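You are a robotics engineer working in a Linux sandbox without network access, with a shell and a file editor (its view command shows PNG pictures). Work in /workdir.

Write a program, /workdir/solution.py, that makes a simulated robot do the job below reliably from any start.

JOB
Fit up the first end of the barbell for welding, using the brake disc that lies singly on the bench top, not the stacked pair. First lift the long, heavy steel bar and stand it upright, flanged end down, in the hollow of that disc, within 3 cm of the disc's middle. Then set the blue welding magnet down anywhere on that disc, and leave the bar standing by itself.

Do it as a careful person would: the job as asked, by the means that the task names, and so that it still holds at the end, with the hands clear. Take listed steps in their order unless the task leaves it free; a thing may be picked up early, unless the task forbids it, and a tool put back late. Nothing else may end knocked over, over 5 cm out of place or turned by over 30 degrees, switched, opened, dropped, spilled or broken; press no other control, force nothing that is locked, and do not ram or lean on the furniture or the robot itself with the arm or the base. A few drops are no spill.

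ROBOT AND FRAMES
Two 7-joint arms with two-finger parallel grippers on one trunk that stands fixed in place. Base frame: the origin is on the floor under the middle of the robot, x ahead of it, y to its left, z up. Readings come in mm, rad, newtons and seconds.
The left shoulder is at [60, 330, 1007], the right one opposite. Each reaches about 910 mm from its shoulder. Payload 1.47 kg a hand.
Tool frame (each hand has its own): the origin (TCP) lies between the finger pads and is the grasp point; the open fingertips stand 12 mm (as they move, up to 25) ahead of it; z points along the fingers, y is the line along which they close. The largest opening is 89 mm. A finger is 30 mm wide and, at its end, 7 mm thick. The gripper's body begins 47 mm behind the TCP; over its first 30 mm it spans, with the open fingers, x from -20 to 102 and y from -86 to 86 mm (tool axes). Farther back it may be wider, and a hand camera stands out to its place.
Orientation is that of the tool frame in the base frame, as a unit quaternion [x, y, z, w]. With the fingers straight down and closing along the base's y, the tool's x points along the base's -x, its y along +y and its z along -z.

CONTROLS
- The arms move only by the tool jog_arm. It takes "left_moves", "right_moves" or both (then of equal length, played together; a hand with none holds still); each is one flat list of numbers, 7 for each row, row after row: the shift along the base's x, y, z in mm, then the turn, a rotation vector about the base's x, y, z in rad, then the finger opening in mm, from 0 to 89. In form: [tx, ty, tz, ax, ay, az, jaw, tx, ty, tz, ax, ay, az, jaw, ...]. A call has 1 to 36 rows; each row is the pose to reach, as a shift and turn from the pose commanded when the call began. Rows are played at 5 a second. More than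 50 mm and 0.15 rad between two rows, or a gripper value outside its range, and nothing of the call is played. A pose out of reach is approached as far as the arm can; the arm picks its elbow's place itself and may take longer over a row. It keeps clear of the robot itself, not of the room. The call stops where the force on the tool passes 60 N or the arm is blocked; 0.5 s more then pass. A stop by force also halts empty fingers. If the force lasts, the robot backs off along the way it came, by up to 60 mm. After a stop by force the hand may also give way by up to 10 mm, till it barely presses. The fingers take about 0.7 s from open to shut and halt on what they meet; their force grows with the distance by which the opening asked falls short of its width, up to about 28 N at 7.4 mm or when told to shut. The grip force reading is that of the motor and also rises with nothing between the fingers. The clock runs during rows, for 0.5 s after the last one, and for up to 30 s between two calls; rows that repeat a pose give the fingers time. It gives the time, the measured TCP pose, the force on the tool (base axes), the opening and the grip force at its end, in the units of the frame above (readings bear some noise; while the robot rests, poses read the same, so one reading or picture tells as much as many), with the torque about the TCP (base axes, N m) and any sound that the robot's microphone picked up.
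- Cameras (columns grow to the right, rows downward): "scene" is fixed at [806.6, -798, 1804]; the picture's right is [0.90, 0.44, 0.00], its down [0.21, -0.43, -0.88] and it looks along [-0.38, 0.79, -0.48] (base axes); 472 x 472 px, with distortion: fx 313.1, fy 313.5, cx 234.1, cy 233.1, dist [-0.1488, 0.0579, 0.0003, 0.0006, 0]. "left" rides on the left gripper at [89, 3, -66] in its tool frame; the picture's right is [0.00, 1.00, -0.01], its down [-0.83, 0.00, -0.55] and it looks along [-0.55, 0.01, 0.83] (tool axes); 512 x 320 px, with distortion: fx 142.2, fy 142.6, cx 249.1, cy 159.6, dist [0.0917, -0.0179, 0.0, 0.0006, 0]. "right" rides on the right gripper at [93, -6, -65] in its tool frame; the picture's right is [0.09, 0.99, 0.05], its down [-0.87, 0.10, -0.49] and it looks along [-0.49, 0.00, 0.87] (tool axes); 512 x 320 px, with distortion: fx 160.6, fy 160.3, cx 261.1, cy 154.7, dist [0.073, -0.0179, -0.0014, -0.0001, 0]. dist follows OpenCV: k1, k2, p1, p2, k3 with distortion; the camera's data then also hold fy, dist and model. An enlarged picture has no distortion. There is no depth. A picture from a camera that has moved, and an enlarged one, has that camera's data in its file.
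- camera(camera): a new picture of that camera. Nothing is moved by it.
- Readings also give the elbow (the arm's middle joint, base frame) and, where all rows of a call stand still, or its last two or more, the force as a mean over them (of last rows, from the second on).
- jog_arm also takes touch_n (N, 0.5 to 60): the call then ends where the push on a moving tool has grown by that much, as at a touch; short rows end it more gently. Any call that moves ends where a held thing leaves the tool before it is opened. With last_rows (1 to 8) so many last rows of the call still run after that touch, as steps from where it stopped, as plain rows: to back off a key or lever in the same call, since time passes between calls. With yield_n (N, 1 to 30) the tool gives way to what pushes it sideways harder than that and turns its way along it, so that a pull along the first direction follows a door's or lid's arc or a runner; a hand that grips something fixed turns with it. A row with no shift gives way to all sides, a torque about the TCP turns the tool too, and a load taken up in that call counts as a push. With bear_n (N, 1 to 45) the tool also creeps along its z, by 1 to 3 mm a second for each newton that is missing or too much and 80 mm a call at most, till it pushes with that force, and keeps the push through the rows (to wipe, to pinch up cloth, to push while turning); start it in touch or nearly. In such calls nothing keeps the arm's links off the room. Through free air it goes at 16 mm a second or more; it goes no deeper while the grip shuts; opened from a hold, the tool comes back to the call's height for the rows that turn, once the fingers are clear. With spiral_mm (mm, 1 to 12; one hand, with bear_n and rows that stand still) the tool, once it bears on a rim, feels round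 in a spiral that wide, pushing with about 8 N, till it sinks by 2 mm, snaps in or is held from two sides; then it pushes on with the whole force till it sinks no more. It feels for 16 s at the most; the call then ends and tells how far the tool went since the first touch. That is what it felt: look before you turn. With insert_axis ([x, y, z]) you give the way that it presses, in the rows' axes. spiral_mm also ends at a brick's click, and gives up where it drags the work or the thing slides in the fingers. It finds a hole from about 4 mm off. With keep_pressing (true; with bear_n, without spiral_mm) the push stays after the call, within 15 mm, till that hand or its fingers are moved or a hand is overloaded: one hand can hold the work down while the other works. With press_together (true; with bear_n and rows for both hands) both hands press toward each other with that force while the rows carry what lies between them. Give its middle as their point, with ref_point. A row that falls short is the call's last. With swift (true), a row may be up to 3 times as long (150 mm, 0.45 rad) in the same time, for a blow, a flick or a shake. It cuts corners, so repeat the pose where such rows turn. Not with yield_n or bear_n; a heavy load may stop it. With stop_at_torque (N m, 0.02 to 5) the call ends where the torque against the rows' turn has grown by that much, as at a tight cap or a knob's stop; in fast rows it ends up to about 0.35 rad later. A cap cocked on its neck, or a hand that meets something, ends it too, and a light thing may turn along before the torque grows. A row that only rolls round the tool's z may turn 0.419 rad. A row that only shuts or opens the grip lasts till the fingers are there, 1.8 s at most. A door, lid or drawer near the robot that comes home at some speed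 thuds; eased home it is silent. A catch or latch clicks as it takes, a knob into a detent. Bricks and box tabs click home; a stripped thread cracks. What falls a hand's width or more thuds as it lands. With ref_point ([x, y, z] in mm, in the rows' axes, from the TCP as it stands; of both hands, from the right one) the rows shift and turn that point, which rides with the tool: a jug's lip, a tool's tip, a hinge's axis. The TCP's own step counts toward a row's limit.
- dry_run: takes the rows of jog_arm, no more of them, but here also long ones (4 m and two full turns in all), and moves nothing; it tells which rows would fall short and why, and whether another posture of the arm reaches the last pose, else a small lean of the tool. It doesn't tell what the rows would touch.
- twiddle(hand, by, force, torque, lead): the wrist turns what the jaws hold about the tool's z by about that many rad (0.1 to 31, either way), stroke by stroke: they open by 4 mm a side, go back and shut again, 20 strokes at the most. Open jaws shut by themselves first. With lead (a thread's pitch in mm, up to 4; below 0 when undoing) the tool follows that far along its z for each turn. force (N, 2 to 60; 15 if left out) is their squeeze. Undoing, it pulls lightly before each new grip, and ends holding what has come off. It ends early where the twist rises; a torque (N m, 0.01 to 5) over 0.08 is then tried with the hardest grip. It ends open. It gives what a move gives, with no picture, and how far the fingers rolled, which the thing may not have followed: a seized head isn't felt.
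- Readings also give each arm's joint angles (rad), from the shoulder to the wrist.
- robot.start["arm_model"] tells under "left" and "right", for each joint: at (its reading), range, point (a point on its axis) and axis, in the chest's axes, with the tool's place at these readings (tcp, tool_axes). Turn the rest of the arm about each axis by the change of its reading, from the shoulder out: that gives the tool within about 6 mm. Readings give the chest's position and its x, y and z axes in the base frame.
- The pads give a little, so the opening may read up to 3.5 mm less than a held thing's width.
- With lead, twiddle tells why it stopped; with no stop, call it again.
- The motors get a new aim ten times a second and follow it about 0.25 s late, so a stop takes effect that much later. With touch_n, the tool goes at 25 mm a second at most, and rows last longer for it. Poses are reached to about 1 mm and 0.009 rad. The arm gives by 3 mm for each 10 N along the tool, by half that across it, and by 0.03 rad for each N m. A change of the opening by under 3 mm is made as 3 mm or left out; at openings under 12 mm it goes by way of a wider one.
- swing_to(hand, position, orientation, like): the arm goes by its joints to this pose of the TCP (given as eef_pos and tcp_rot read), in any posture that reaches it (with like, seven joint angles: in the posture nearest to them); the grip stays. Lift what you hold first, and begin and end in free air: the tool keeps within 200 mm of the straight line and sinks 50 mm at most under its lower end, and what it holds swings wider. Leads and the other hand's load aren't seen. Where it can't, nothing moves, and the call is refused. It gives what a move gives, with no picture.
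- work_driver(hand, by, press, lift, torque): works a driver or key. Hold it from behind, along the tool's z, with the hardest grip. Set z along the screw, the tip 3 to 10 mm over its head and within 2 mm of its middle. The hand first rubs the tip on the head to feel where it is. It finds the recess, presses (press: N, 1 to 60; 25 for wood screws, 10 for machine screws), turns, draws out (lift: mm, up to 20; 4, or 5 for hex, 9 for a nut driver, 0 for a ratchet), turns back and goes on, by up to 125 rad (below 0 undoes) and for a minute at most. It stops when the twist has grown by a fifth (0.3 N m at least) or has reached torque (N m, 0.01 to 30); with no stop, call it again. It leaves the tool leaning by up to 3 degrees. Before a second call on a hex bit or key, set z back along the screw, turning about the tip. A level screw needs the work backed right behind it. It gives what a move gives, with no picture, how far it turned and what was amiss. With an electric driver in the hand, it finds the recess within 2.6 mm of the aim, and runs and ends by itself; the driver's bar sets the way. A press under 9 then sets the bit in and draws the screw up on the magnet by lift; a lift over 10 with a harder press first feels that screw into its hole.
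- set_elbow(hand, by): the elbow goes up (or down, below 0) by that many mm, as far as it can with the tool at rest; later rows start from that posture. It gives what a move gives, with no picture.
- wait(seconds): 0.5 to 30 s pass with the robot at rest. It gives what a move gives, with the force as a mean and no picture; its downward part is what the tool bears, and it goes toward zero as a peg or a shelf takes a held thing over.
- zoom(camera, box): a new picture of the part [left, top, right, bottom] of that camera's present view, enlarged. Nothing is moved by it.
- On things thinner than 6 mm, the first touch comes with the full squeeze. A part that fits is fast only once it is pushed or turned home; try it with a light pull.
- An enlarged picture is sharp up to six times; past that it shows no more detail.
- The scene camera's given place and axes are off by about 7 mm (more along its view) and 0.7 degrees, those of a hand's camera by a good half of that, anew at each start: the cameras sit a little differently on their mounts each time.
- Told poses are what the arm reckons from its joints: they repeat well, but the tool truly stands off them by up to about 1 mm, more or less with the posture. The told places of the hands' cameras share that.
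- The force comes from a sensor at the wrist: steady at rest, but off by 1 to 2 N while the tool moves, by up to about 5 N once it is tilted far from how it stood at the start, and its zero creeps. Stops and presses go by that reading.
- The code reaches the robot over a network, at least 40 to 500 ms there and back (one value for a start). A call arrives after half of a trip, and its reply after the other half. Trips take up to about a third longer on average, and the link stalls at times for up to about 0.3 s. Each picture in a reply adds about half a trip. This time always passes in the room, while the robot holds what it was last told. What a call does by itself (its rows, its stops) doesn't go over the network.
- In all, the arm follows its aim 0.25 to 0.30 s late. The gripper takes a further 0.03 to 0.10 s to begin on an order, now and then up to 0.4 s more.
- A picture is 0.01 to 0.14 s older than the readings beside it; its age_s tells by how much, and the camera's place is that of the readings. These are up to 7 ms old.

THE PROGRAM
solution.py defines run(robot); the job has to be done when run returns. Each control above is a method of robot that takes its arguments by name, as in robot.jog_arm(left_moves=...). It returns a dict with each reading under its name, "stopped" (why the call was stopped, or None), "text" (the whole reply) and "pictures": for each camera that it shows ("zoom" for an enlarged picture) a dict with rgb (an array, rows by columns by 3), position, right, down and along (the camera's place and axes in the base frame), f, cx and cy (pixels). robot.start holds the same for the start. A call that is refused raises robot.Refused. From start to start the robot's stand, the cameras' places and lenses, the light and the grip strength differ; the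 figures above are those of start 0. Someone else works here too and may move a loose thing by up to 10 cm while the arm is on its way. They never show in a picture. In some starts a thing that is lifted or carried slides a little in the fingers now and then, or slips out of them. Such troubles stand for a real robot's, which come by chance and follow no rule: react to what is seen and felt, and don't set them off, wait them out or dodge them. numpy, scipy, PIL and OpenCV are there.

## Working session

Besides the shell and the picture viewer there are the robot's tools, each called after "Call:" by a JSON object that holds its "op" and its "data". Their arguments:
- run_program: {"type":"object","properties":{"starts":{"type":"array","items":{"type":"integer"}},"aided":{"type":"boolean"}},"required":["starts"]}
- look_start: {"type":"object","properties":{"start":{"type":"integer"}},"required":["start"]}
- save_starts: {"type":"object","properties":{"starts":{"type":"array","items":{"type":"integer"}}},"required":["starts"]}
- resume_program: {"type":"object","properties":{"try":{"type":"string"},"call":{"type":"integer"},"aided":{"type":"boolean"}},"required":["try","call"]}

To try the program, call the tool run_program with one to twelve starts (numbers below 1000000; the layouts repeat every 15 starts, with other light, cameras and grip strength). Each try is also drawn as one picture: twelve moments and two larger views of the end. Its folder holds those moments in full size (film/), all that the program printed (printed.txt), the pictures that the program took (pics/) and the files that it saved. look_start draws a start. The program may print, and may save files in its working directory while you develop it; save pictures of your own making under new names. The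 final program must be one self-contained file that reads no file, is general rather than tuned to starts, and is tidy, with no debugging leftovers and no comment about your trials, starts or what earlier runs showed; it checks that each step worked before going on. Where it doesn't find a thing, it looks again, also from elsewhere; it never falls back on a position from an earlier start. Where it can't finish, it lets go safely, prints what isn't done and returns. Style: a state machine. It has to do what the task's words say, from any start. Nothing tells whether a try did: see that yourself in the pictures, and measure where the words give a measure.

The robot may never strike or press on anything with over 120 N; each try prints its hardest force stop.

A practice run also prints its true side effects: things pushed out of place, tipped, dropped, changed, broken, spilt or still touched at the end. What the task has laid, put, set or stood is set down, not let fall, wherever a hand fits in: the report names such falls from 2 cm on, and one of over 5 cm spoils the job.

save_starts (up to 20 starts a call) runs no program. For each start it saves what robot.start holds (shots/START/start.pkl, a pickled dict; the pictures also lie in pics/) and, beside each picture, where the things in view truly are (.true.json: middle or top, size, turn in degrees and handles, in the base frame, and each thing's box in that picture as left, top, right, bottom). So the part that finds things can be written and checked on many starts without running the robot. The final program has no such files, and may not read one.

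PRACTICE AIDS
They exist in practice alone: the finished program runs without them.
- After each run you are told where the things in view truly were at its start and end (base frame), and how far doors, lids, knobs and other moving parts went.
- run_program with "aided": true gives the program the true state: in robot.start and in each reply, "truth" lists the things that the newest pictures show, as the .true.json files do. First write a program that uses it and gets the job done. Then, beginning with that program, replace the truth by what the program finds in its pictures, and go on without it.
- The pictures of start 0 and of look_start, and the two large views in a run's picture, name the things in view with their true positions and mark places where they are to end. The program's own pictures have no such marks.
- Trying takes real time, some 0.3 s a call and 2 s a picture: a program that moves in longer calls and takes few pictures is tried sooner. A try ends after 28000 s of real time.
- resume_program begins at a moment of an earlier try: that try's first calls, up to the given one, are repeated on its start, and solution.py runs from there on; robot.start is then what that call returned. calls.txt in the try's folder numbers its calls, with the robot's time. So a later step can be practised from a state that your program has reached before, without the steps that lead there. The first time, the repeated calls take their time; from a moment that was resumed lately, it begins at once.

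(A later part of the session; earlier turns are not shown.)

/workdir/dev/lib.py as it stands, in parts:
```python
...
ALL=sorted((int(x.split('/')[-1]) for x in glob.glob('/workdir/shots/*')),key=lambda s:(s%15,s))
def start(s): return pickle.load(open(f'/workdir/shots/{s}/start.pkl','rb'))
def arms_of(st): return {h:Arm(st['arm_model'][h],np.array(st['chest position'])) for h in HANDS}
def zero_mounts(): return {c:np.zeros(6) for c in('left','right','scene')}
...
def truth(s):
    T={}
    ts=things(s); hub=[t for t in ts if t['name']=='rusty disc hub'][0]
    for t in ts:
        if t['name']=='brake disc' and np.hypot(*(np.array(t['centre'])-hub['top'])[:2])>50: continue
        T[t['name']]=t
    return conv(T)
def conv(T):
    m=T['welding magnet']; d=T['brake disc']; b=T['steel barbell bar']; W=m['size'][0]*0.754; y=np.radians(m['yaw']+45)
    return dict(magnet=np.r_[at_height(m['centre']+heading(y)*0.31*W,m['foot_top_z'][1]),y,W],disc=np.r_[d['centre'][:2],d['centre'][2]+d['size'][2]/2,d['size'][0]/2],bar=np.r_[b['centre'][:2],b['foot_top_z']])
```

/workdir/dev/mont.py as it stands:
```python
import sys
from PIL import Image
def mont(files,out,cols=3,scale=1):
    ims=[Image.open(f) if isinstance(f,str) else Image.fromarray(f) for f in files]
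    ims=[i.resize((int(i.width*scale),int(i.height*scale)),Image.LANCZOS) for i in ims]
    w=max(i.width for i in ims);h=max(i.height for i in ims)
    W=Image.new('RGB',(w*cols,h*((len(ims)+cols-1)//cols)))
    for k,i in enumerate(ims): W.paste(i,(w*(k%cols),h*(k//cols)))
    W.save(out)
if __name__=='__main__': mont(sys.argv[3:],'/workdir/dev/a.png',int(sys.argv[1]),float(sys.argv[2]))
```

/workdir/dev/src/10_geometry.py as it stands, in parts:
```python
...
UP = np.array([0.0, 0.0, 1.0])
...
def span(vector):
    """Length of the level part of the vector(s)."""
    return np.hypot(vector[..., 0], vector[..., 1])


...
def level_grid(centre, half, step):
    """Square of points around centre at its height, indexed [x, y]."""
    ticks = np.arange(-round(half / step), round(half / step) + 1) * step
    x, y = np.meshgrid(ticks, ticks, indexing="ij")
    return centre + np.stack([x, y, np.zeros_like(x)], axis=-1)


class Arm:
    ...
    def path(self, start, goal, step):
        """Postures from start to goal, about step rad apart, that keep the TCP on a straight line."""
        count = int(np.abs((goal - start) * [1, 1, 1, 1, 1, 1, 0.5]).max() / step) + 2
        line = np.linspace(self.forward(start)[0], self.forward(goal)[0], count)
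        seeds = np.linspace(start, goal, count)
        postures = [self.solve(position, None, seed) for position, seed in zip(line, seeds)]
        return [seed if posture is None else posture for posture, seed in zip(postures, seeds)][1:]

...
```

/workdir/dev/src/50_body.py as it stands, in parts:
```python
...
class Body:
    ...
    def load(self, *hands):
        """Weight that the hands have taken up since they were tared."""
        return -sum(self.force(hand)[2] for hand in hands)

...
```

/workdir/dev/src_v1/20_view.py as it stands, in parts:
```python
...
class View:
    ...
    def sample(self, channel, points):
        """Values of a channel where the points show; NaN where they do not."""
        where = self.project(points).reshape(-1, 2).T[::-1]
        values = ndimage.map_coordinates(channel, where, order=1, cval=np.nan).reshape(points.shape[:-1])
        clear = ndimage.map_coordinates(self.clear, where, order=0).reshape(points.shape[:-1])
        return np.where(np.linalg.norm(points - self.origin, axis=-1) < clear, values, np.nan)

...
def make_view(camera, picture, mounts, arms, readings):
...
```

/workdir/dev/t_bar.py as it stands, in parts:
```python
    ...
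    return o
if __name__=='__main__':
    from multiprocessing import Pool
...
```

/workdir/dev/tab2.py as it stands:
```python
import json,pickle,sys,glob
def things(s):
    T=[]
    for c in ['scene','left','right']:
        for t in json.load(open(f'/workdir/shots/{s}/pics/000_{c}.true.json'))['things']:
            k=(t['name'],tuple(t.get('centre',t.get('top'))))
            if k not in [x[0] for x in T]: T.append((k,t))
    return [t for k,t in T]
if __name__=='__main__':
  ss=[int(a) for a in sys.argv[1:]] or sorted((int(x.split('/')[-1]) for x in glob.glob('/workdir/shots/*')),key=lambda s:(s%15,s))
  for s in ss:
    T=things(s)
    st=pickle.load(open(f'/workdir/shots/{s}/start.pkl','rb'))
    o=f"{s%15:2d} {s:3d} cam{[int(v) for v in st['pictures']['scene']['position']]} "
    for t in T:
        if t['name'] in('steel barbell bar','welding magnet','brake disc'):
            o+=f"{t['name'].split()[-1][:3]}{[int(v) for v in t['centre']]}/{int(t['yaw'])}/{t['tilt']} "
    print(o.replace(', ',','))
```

```bash
cd /workdir && f(){ sed -E 's/ w[0-9.]+//g; s/ T [-0-9. ]+(\||felt)/ \1/g; s/jog_a //' | cut -c1-160; }; sed -n '/== carry_bar/,/== plumb/p' runs/018_start101/log.txt | f; echo; grep -v "^[0-9]* jog_a [0-9]*s |r" runs/018_start14/log.txt | tail -42 | head -32 | f
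```

```text
== carry_bar pic 13
    track p16 0.1  disc[s/11] 564.0 104.5 882.7 129.1 0.0 0.0 c17 0s
    gauge_bar p16 True  bar[lrs/3] 506.8 363.1 1522.4 14.7 -0.3 0.0 c18 1s
39 55s |l 508 364 1522 F -0.5 -1.2 -8.0 |r 508 364 1260 F 0.7 1.4 -10.2 felt 55.4 -258.8 lean -0.1 0.0 bar(508 364 1400 921 0 0) 
40 dry every row is in reach
41 59s |l 521 305 1522 F 0.2 -0.7 -9.8 |r 520 305 1262 F -0.3 1.3 -8.2 felt 44.8 -198.8 lean 0.1 0.1 bar(521 305 1399 919 0 0) 
42 63s |l 534 246 1521 F 0.3 -1.2 -10.0 |r 534 246 1262 F -0.1 1.9 -8.1 felt 31.7 -140.0 lean 0.1 0.2 bar(535 247 1399 919 0 0) 
43 67s |l 548 188 1522 F -0.1 -1.5 -8.9 |r 547 188 1262 F -0.2 2.3 -8.7 felt 19.8 -81.6 lean 0.2 0.2 bar(547 188 1399 919 0 0) 
44 69s |l 553 164 1522 F 0.6 -1.3 -8.7 |r 553 164 1262 F 0.1 1.5 -9.7 felt 13.1 -58.5 lean 0.2 0.1 bar(553 165 1399 919 0 0) 
46 pic bar(553 164 1399 919 0 0)
    track p19 0.0  disc[s/12] 564.0 104.6 882.8 129.1 0.0 0.0 c18 0s
    gauge_bar p19 True  bar[lrs/3] 552.5 164.4 1521.7 14.8 0.1 0.1 c18 1s
48 dry every row is in reach
49 74s |l 566 106 1522 F 0.2 -1.7 -8.7 |r 566 106 1262 F 0.0 2.0 -9.4 felt 0.1 0.3 lean 0.1 0.2 bar(566 106 1399 919 0 0) 
== lower_bar pic 19
50 78s |l 565 106 1459 F 0.3 -1.4 -9.4 |r 565 106 1199 F 0.0 1.7 -8.5 felt -0.2 -1.3 lean 0.1 0.0 bar(566 106 1335 855 0 0) 
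51 wait 79s |l 566 106 1458 F 0.2 -0.9 -8.9 |r 566 106 1198 F 0.6 1.0 -9.2 felt -0.4 -0.4 lean 0.1 0.1  
52 82s |l 565 106 1453 F 1.0 -1.6 -6.9 |r 566 106 1192 F 0.4 1.6 -4.1 felt -1.3 -0.3 lean -0.1 0.1 bar(566 106 1329 849 0 0) stopped in row 9 (left hand): TOUCH
53 wait 83s |l 566 106 1453 F -0.8 -1.6 -7.9 |r 566 106 1192 F 0.3 3.3 -3.6 felt -1.1 -0.3 lean -0.0 0.1  
54 84s |l 565 106 1453 F 0.8 -2.0 -2.7 |r 565 106 1193 F 0.1 3.9 -2.0 felt -1.0 -0.1 lean -0.1 0.1  
55 86s |l 565 106 1453 F 1.8 -2.9 0.6 |r 565 106 1193 F -0.8 2.7 0.9 felt -1.1 -0.0 lean -0.1 0.2  
== centre_bar pic 19
== plumb_bar pic 19

== plumb_bar pic 34
    track p37 0.2  disc[rs/19] 493.5 614.5 1047.9 134.8 0.0 0.0 c33 0s
    gauge_bar p37 True  bar[lrs/3] 369.0 699.6 1734.6 15.4 -0.1 0.1 c40 1s
== check_seat pic 37
== lift_bar pic 37
101 152s |l 362 696 1735 F 0.8 0.7 2.8 felt 123.6 -82.2 lean -0.1 0.3  
102 160s |l 362 695 1617 F -0.2 -0.1 4.6 felt 119.8 -86.2 lean -0.5 -0.2 bar(371 704 1566 999 0 0) 
103 162s |l 360 693 1595 F 0.9 0.8 11.9 felt 117.2 -90.2 lean -1.0 -0.8 bar(370 703 1566 999 0 0) 
104 163s |l 360 693 1595 F 1.3 0.9 12.0 felt 119.8 -89.3 lean -0.7 -0.7  
105 164s |l 365 698 1595 F -1.2 0.9 -6.3 felt 123.9 -85.2 lean 0.2 0.2 bar(375 707 1566 999 0 1) 
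106 168s |l 364 698 1671 F -0.7 0.9 -14.1 felt 129.3 -80.7 lean 0.5 0.6 bar(374 707 1566 999 0 1) 
== carry_bar pic 37
    track p40 0.2  disc[rs/21] 493.0 613.7 1048.7 134.7 0.1 0.0 c41 0s
    gauge_bar p40 True  bar[lrs/3] 372.6 704.7 1671.0 15.3 0.1 0.6 c37 1s
110 171s |l 364 698 1672 F -0.6 0.8 -13.3 felt 119.8 -89.7 lean -0.0 0.1  
111 dry every row is in reach
112 173s |l 379 685 1673 F -1.3 1.5 -11.2 felt 105.6 -78.0 lean 0.0 -0.1 bar(387 696 1567 998 0 2) 
== lower_bar pic 40
113 174s |l 379 685 1673 F -1.6 1.6 -9.3 felt 105.3 -77.3 lean 0.0 0.0  
114 176s |l 378 684 1673 F -1.4 1.7 -2.7 felt 102.8 -79.7 lean -0.2 -0.3 bar(386 696 1567 998 0 2) 
== plumb_bar pic 40
    track p43 0.1  disc[rs/23] 493.7 614.3 1048.0 134.8 0.1 0.0 c35 0s
    gauge_bar p43 False  bar[/0] 378.3 684.5 1673.0 15.3 0.0 0.0 c35 1s
    gauge_bar p46 False  bar[/0] 378.3 684.5 1673.0 15.3 -0.0 0.0 c35 1s
    gauge_bar p49 False  bar[/0] 378.3 684.5 1673.0 15.3 -0.0 -0.0 c35 1s
    gauge_bar p52 False  bar[/0] 378.3 684.5 1673.0 15.3 -0.0 -0.0 c35 1s
    gauge_bar p55 False  bar[/0] 378.3 684.5 1673.0 15.3 0.0 0.0 c35 1s
    gauge_bar p58 False  bar[/0] 378.3 684.5 1673.0 15.3 0.0 -0.0 c35 1s
140 pic bar(387 696 1567 998 0 2)
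    gauge_bar p61 False  bar[/0] 378.3 684.5 1673.0 15.3 -0.0 0.0 c35 1s
== lower_bar pic 61
== plumb_bar pic 61
```

```bash
cd /workdir && ls runs/018_start101 | grep check_seat | head -6; python3 - <<'EOF'
import glob,pickle,sys
sys.path.insert(0,'dev')
from mont import mont
ims=[]
for d in ('018_start101','018_start5'):
  for f in sorted(glob.glob(f'runs/{d}/p*check_seat*'))[:6]:
    p=pickle.load(open(f,'rb'))['pic']
    if p.get('dist') is None: print(f,p['rgb'].shape,{k:v for k,v in p.items() if k!='rgb'}); ims.append(p['rgb'])
import cv2,numpy as np
ims=[cv2.resize(np.asarray(i),(400,400)) for i in ims]
mont(ims,'dev/a.png',3)
EOF
```

```text
p023_check_seat_right.pkl
p024_check_seat_right.pkl
p025_check_seat_right.pkl
p026_check_seat_scene.pkl
p027_check_seat_right.pkl
p028_check_seat_scene.pkl
runs/018_start101/p024_check_seat_right.pkl (320, 512, 3) {'position': array([ 484.8, -210.5, 1250.6]), 'right': array([ 0.2492, -0.9677,  0.0397]), 'down': array([-0.8059, -0.2298, -0.5455]), 'along': array([ 0.537 ,  0.104 , -0.8371]), 'f': 409.0, 'cx': 584.5, 'cy': 68.1, 'age_s': 0.031}
runs/018_start101/p027_check_seat_right.pkl (320, 512, 3) {'position': array([ 397. ,  -43.4, 1250.8]), 'right': array([ 0.621 , -0.783 ,  0.0352]), 'down': array([-0.6495, -0.5392, -0.536 ]), 'along': array([ 0.4388,  0.31  , -0.8434]), 'f': 474.9, 'cx': 283.7, 'cy': 150.2, 'age_s': 0.036}
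runs/018_start101/p028_check_seat_scene.pkl (472, 472, 3) {'position': array([ 415.8, -637.3, 2121.4]), 'right': array([ 0.9984, -0.0568,  0.    ]), 'down': array([-0.0388, -0.6826, -0.7298]), 'along': array([ 0.0414,  0.7286, -0.6837]), 'f': 2292.0, 'cx': 83.2, 'cy': -409.4, 'age_s': 0.073}
runs/018_start5/p027_check_seat_left.pkl (320, 512, 3) {'position': array([ 538. ,  204.4, 1377. ]), 'right': array([-0.235 , -0.9706,  0.0522]), 'down': array([-0.7695,  0.1529, -0.62  ]), 'along': array([ 0.5937, -0.1859, -0.7829]), 'f': 430.5, 'cx': -35.3, 'cy': 8.3, 'age_s': 0.084}
runs/018_start5/p030_check_seat_left.pkl (320, 512, 3) {'position': array([ 454.7,   32.1, 1376.3]), 'right': array([-0.5849, -0.8099,  0.0453]), 'down': array([-0.6537,  0.4377, -0.6173]), 'along': array([ 0.4801, -0.3908, -0.7854]), 'f': 460.0, 'cx': 274.5, 'cy': 97.8, 'age_s': 0.089}
runs/018_start5/p031_check_seat_scene.pkl (472, 472, 3) {'position': array([1014.2, -812.4, 2099.2]), 'right': array([0.8167, 0.5771, 0.    ]), 'down': array([ 0.2983, -0.4221, -0.8561]), 'along': array([-0.494 ,  0.6992, -0.5169]), 'f': 1980.3, 'cx': 91.5, 'cy': -600.9, 'age_s': 0.109}
```

View /workdir/dev/a.png

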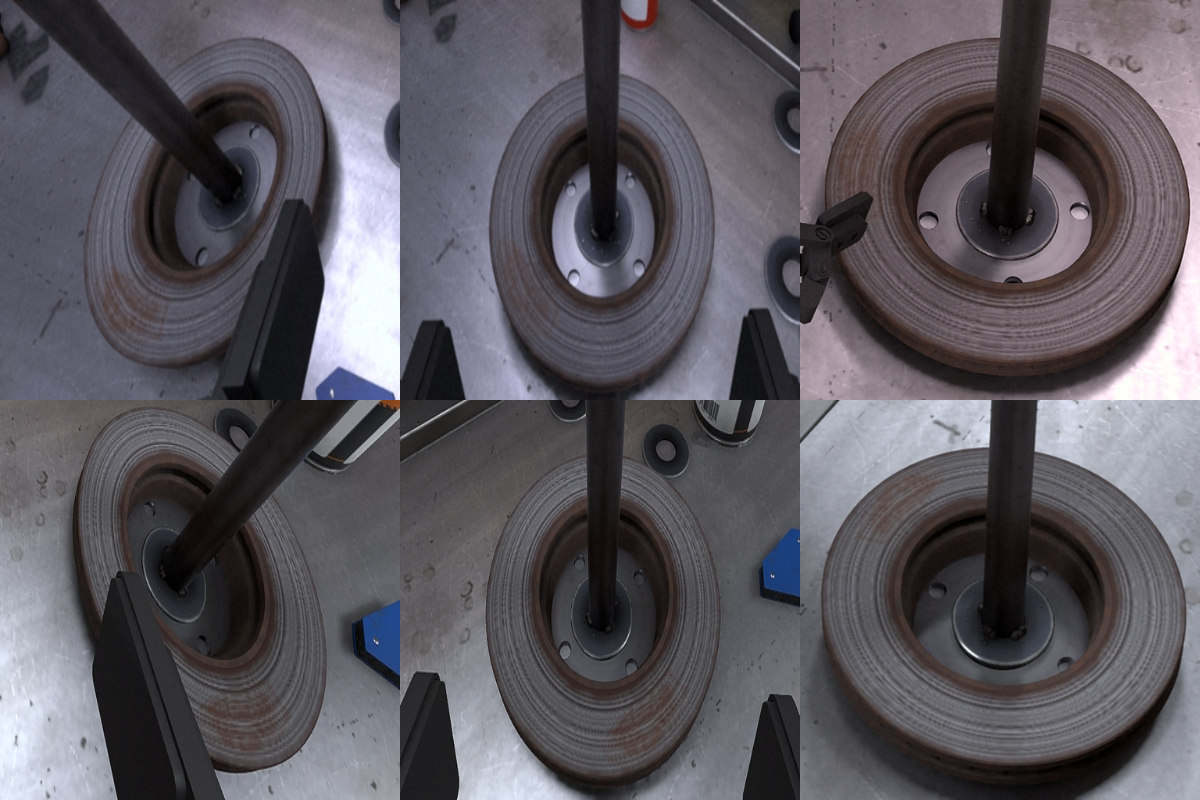

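```bash
cd /workdir && cat > dev/t_seat.py <<'EOF'
import sys; sys.path.insert(0,'/workdir/dev')
from lib import *
def load(pat):
    out=[]
    for f in sorted(glob.glob(pat)):
        o=pickle.load(open(f,'rb'))
        if o['pic'].get('dist') is not None: continue
        A=arms_of(pickle.load(open(f.rsplit('/',1)[0]+'/start.pkl','rb')))
        v=make_view(o['cam'],o['pic'],zero_mounts(),A,o['last']); v.T=o['T']; v.name=f[5:].split('_check')[0]; v.rgb=o['pic']['rgb']; out.append(v)
    return out
def ring(v,c,radii,reach=25,step=0.5):
    grid=level_grid(c,max(radii)+reach+4,step)
    shade=ndimage.gaussian_filter(v.sample(v.shade,grid),1,truncate=2)
    slope=np.nan_to_num(np.gradient(shade,axis=0)+1j*np.gradient(shade,axis=1))/step
    field=slope**2/(np.abs(slope)**2+0.04**2); best=[]
    for r in radii:
        off=level_grid(np.zeros(3),r+3,step); k=np.exp(-0.5*((span(off)-r)/0.8)**2); k=k/k.sum()*np.exp(-2j*np.arctan2(off[...,1],off[...,0]))
        m=signal.fftconvolve(field,k,mode='same').real*(span(grid-c)<reach); best.append((m.max(),r,grid[np.unravel_index(m.argmax(),m.shape)]))
    return max(best,key=lambda b:b[0])
if __name__=='__main__':
  for v in load('runs/018_*/p*check_seat*'):
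    hub=np.array(v.T['rusty disc hub']['top']); R=v.T['brake disc']['size'][0]/2; t=(hub-v.T['steel barbell bar']['centre'])[:2]
    a=ring(v,hub,R*np.arange(0.46,0.51,0.005),45); b=ring(v,a[2]+3*UP,R*np.arange(0.265,0.30,0.004),24)
    d=v.origin-hub; u=d[:2]/span(d); e=(a[2]-b[2])[:2]-t
    print(v.name,v.camera[0],f"floor {a[0]:.2f} {a[1]/R:.3f} flange {b[0]:.2f} {b[1]/R:.3f}",(a[2]-b[2])[:2],t,f"tan {span(d)/d[2]:.2f} along {e@u:.1f} across {e[0]*u[1]-e[1]*u[0]:.1f}")
EOF
python3 dev/t_seat.py
```

```text
018_start101/p024 r floor 0.43 0.475 flange 0.36 0.265 [-1.  1.] [-2. -2.] tan 0.81 along -3.2 across -0.2
018_start101/p027 r floor 0.68 0.475 flange 0.64 0.265 [-0.5 -0.5] [-2. -2.] tan 0.56 along -2.1 across 0.1
018_start101/p028 s floor 0.64 0.485 flange 0.62 0.289 [-2.  -0.5] [-2. -2.] tan 0.59 along -1.5 across 0.3
018_start101/p039 r floor 0.43 0.475 flange 0.34 0.265 [1.  1.5] [1. 2.] tan 0.81 along 0.5 across -0.1
018_start101/p042 r floor 0.65 0.480 flange 0.63 0.265 [1.5 1. ] [1. 2.] tan 0.56 along 0.3 across -1.1
018_start101/p043 s floor 0.66 0.485 flange 0.63 0.289 [1.5 2.5] [1. 2.] tan 0.59 along -0.6 across -0.4
018_start108/p027 r floor 0.57 0.495 flange 0.63 0.269 [-0.5 -2.5] [ 0. -2.] tan 0.79 along 0.6 across 0.3
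018_start108/p030 r floor 0.64 0.490 flange 0.63 0.269 [ 0.  -1.5] [ 0. -1.] tan 0.56 along 0.3 across -0.4
018_start108/p031 s floor 0.62 0.490 flange 0.60 0.281 [ 1.5 -1. ] [ 0. -1.] tan 0.56 along -0.3 across -1.5
018_start117/p027 r floor 0.44 0.495 flange 0.50 0.269 [-15.5   3.5] [-16.   3.] tan 0.79 along -0.6 across -0.4
018_start117/p030 r floor 0.65 0.495 flange 0.61 0.269 [-15.5   4. ] [-16.   3.] tan 0.57 along -1.0 across 0.4
018_start117/p031 s floor 0.61 0.485 flange 0.57 0.269 [-16.   4.] [-16.   3.] tan 0.83 along -0.9 across -0.3
018_start117/p039 r floor 0.44 0.495 flange 0.58 0.273 [-16.  -1.] [-17.  -2.] tan 0.79 along -1.1 across -0.8
018_start117/p042 r floor 0.66 0.495 flange 0.60 0.269 [-16.   -0.5] [-17.  -2.] tan 0.57 along -1.8 across 0.4
018_start117/p043 s floor 0.60 0.485 flange 0.63 0.269 [-16.   -0.5] [-17.  -2.] tan 0.83 along -1.1 across -1.4
018_start117/p051 r floor 0.46 0.495 flange 0.55 0.269 [-17.5  -0.5] [-18.  -1.] tan 0.79 along -0.6 across -0.4
018_start117/p054 r floor 0.66 0.495 flange 0.61 0.269 [-17.5   0. ] [-18.  -1.] tan 0.57 along -1.1 across 0.4
018_start117/p055 s floor 0.61 0.485 flange 0.63 0.269 [-17.5   0. ] [-18.  -1.] tan 0.83 along -0.8 across -0.8
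018_start117/p063 r floor 0.46 0.495 flange 0.55 0.273 [-17.   1.] [-17.   0.] tan 0.79 along -1.0 across 0.2
018_start117/p066 r floor 0.64 0.490 flange 0.63 0.269 [-17.    1.5] [-17.   0.] tan 0.58 along -1.0 across 1.1
018_start117/p067 s floor 0.61 0.485 flange 0.60 0.269 [-17.5   2. ] [-17.   0.] tan 0.83 along -2.1 across -0.2
018_start117/p075 r floor 0.46 0.495 flange 0.57 0.269 [-13.   -0.5] [-15.   0.] tan 0.79 along 0.2 across -2.1
018_start117/p078 r floor 0.65 0.495 flange 0.62 0.269 [-13.   -0.5] [-14.   0.] tan 0.57 along -0.4 across -1.0
018_start117/p079 s floor 0.60 0.485 flange 0.65 0.281 [-14.    1.5] [-14.   0.] tan 0.83 along -1.4 across -0.5
018_start117/p087 r floor 0.44 0.495 flange 0.59 0.273 [-8. -2.] [-9. -1.] tan 0.79 along 0.8 across -1.1
018_start117/p090 r floor 0.64 0.490 flange 0.62 0.269 [-8.  -1.5] [-9. -1.] tan 0.57 along -0.4 across -1.0
018_start117/p091 s floor 0.61 0.485 flange 0.66 0.281 [-9.   0.5] [-9. -1.] tan 0.83 along -1.4 across -0.5
018_start117/p099 r floor 0.47 0.495 flange 0.51 0.273 [-10.  -1.] [-9. -1.] tan 0.79 along 0.2 across 1.0
018_start117/p102 r floor 0.63 0.490 flange 0.62 0.269 [-9.5 -0.5] [-9. -1.] tan 0.58 along 0.0 across 0.7
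018_start117/p103 s floor 0.61 0.485 flange 0.66 0.281 [-10.5   1.5] [-9. -1.] tan 0.83 along -2.9 across 0.6
018_start26/p024 r floor 0.44 0.480 flange 0.42 0.265 [2.  0.5] [1. 0.] tan 0.82 along -0.7 across -0.8
018_start26/p027 r floor 0.67 0.485 flange 0.63 0.265 [2.5 0. ] [1. 0.] tan 0.57 along -1.1 across -1.0
018_start26/p028 s floor 0.40 0.505 flange 0.26 0.297 [ 15.5 -18. ] [1. 0.] tan 0.92 along -21.8 across -7.7
018_start26/p039 r floor 0.40 0.485 flange 0.43 0.265 [-0.5 -0.5] [-1. -1.] tan 0.82 along -0.6 across -0.4
018_start26/p042 r floor 0.68 0.485 flange 0.63 0.265 [ 0. -1.] [-1. -1.] tan 0.57 along -0.8 across -0.7
018_start26/p043 s floor 0.39 0.500 flange 0.26 0.289 [ 14.5 -19. ] [-1. -1.] tan 0.92 along -22.7 across -7.1
018_start26/p054 r floor 0.42 0.485 flange 0.38 0.265 [1.  1.5] [-1.  2.] tan 0.82 along 0.0 across -2.1
018_start26/p057 r floor 0.67 0.485 flange 0.62 0.265 [1.5 2. ] [-1.  2.] tan 0.57 along -1.9 across -1.7
018_start26/p058 s floor 0.37 0.505 flange 0.24 0.273 [ 10.5 -15. ] [-1.  2.] tan 0.92 along -18.7 across -8.4
018_start5/p027 l floor 0.33 0.500 flange 0.26 0.297 [ 5.5 -2.5] [ 0. -3.] tan 0.80 along -1.2 across 5.4
018_start5/p030 l floor 0.53 0.485 flange 0.63 0.269 [ 1.5 -4.5] [ 0. -3.] tan 0.56 along -2.1 across -0.3
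018_start5/p031 s floor 0.54 0.490 flange 0.67 0.277 [ 1.  -4.5] [ 0. -3.] tan 0.72 along 1.8 across -0.2
018_start5/p042 l floor 0.33 0.500 flange 0.24 0.265 [-22.5   7.5] [ 0. -2.] tan 0.80 along 15.9 across -18.6
018_start5/p045 l floor 0.55 0.485 flange 0.61 0.269 [ 2. -4.] [ 0. -2.] tan 0.56 along -2.8 across -0.4
018_start5/p046 s floor 0.54 0.490 flange 0.66 0.277 [ 2.  -3.5] [ 0. -2.] tan 0.72 along 2.3 across -1.1
```

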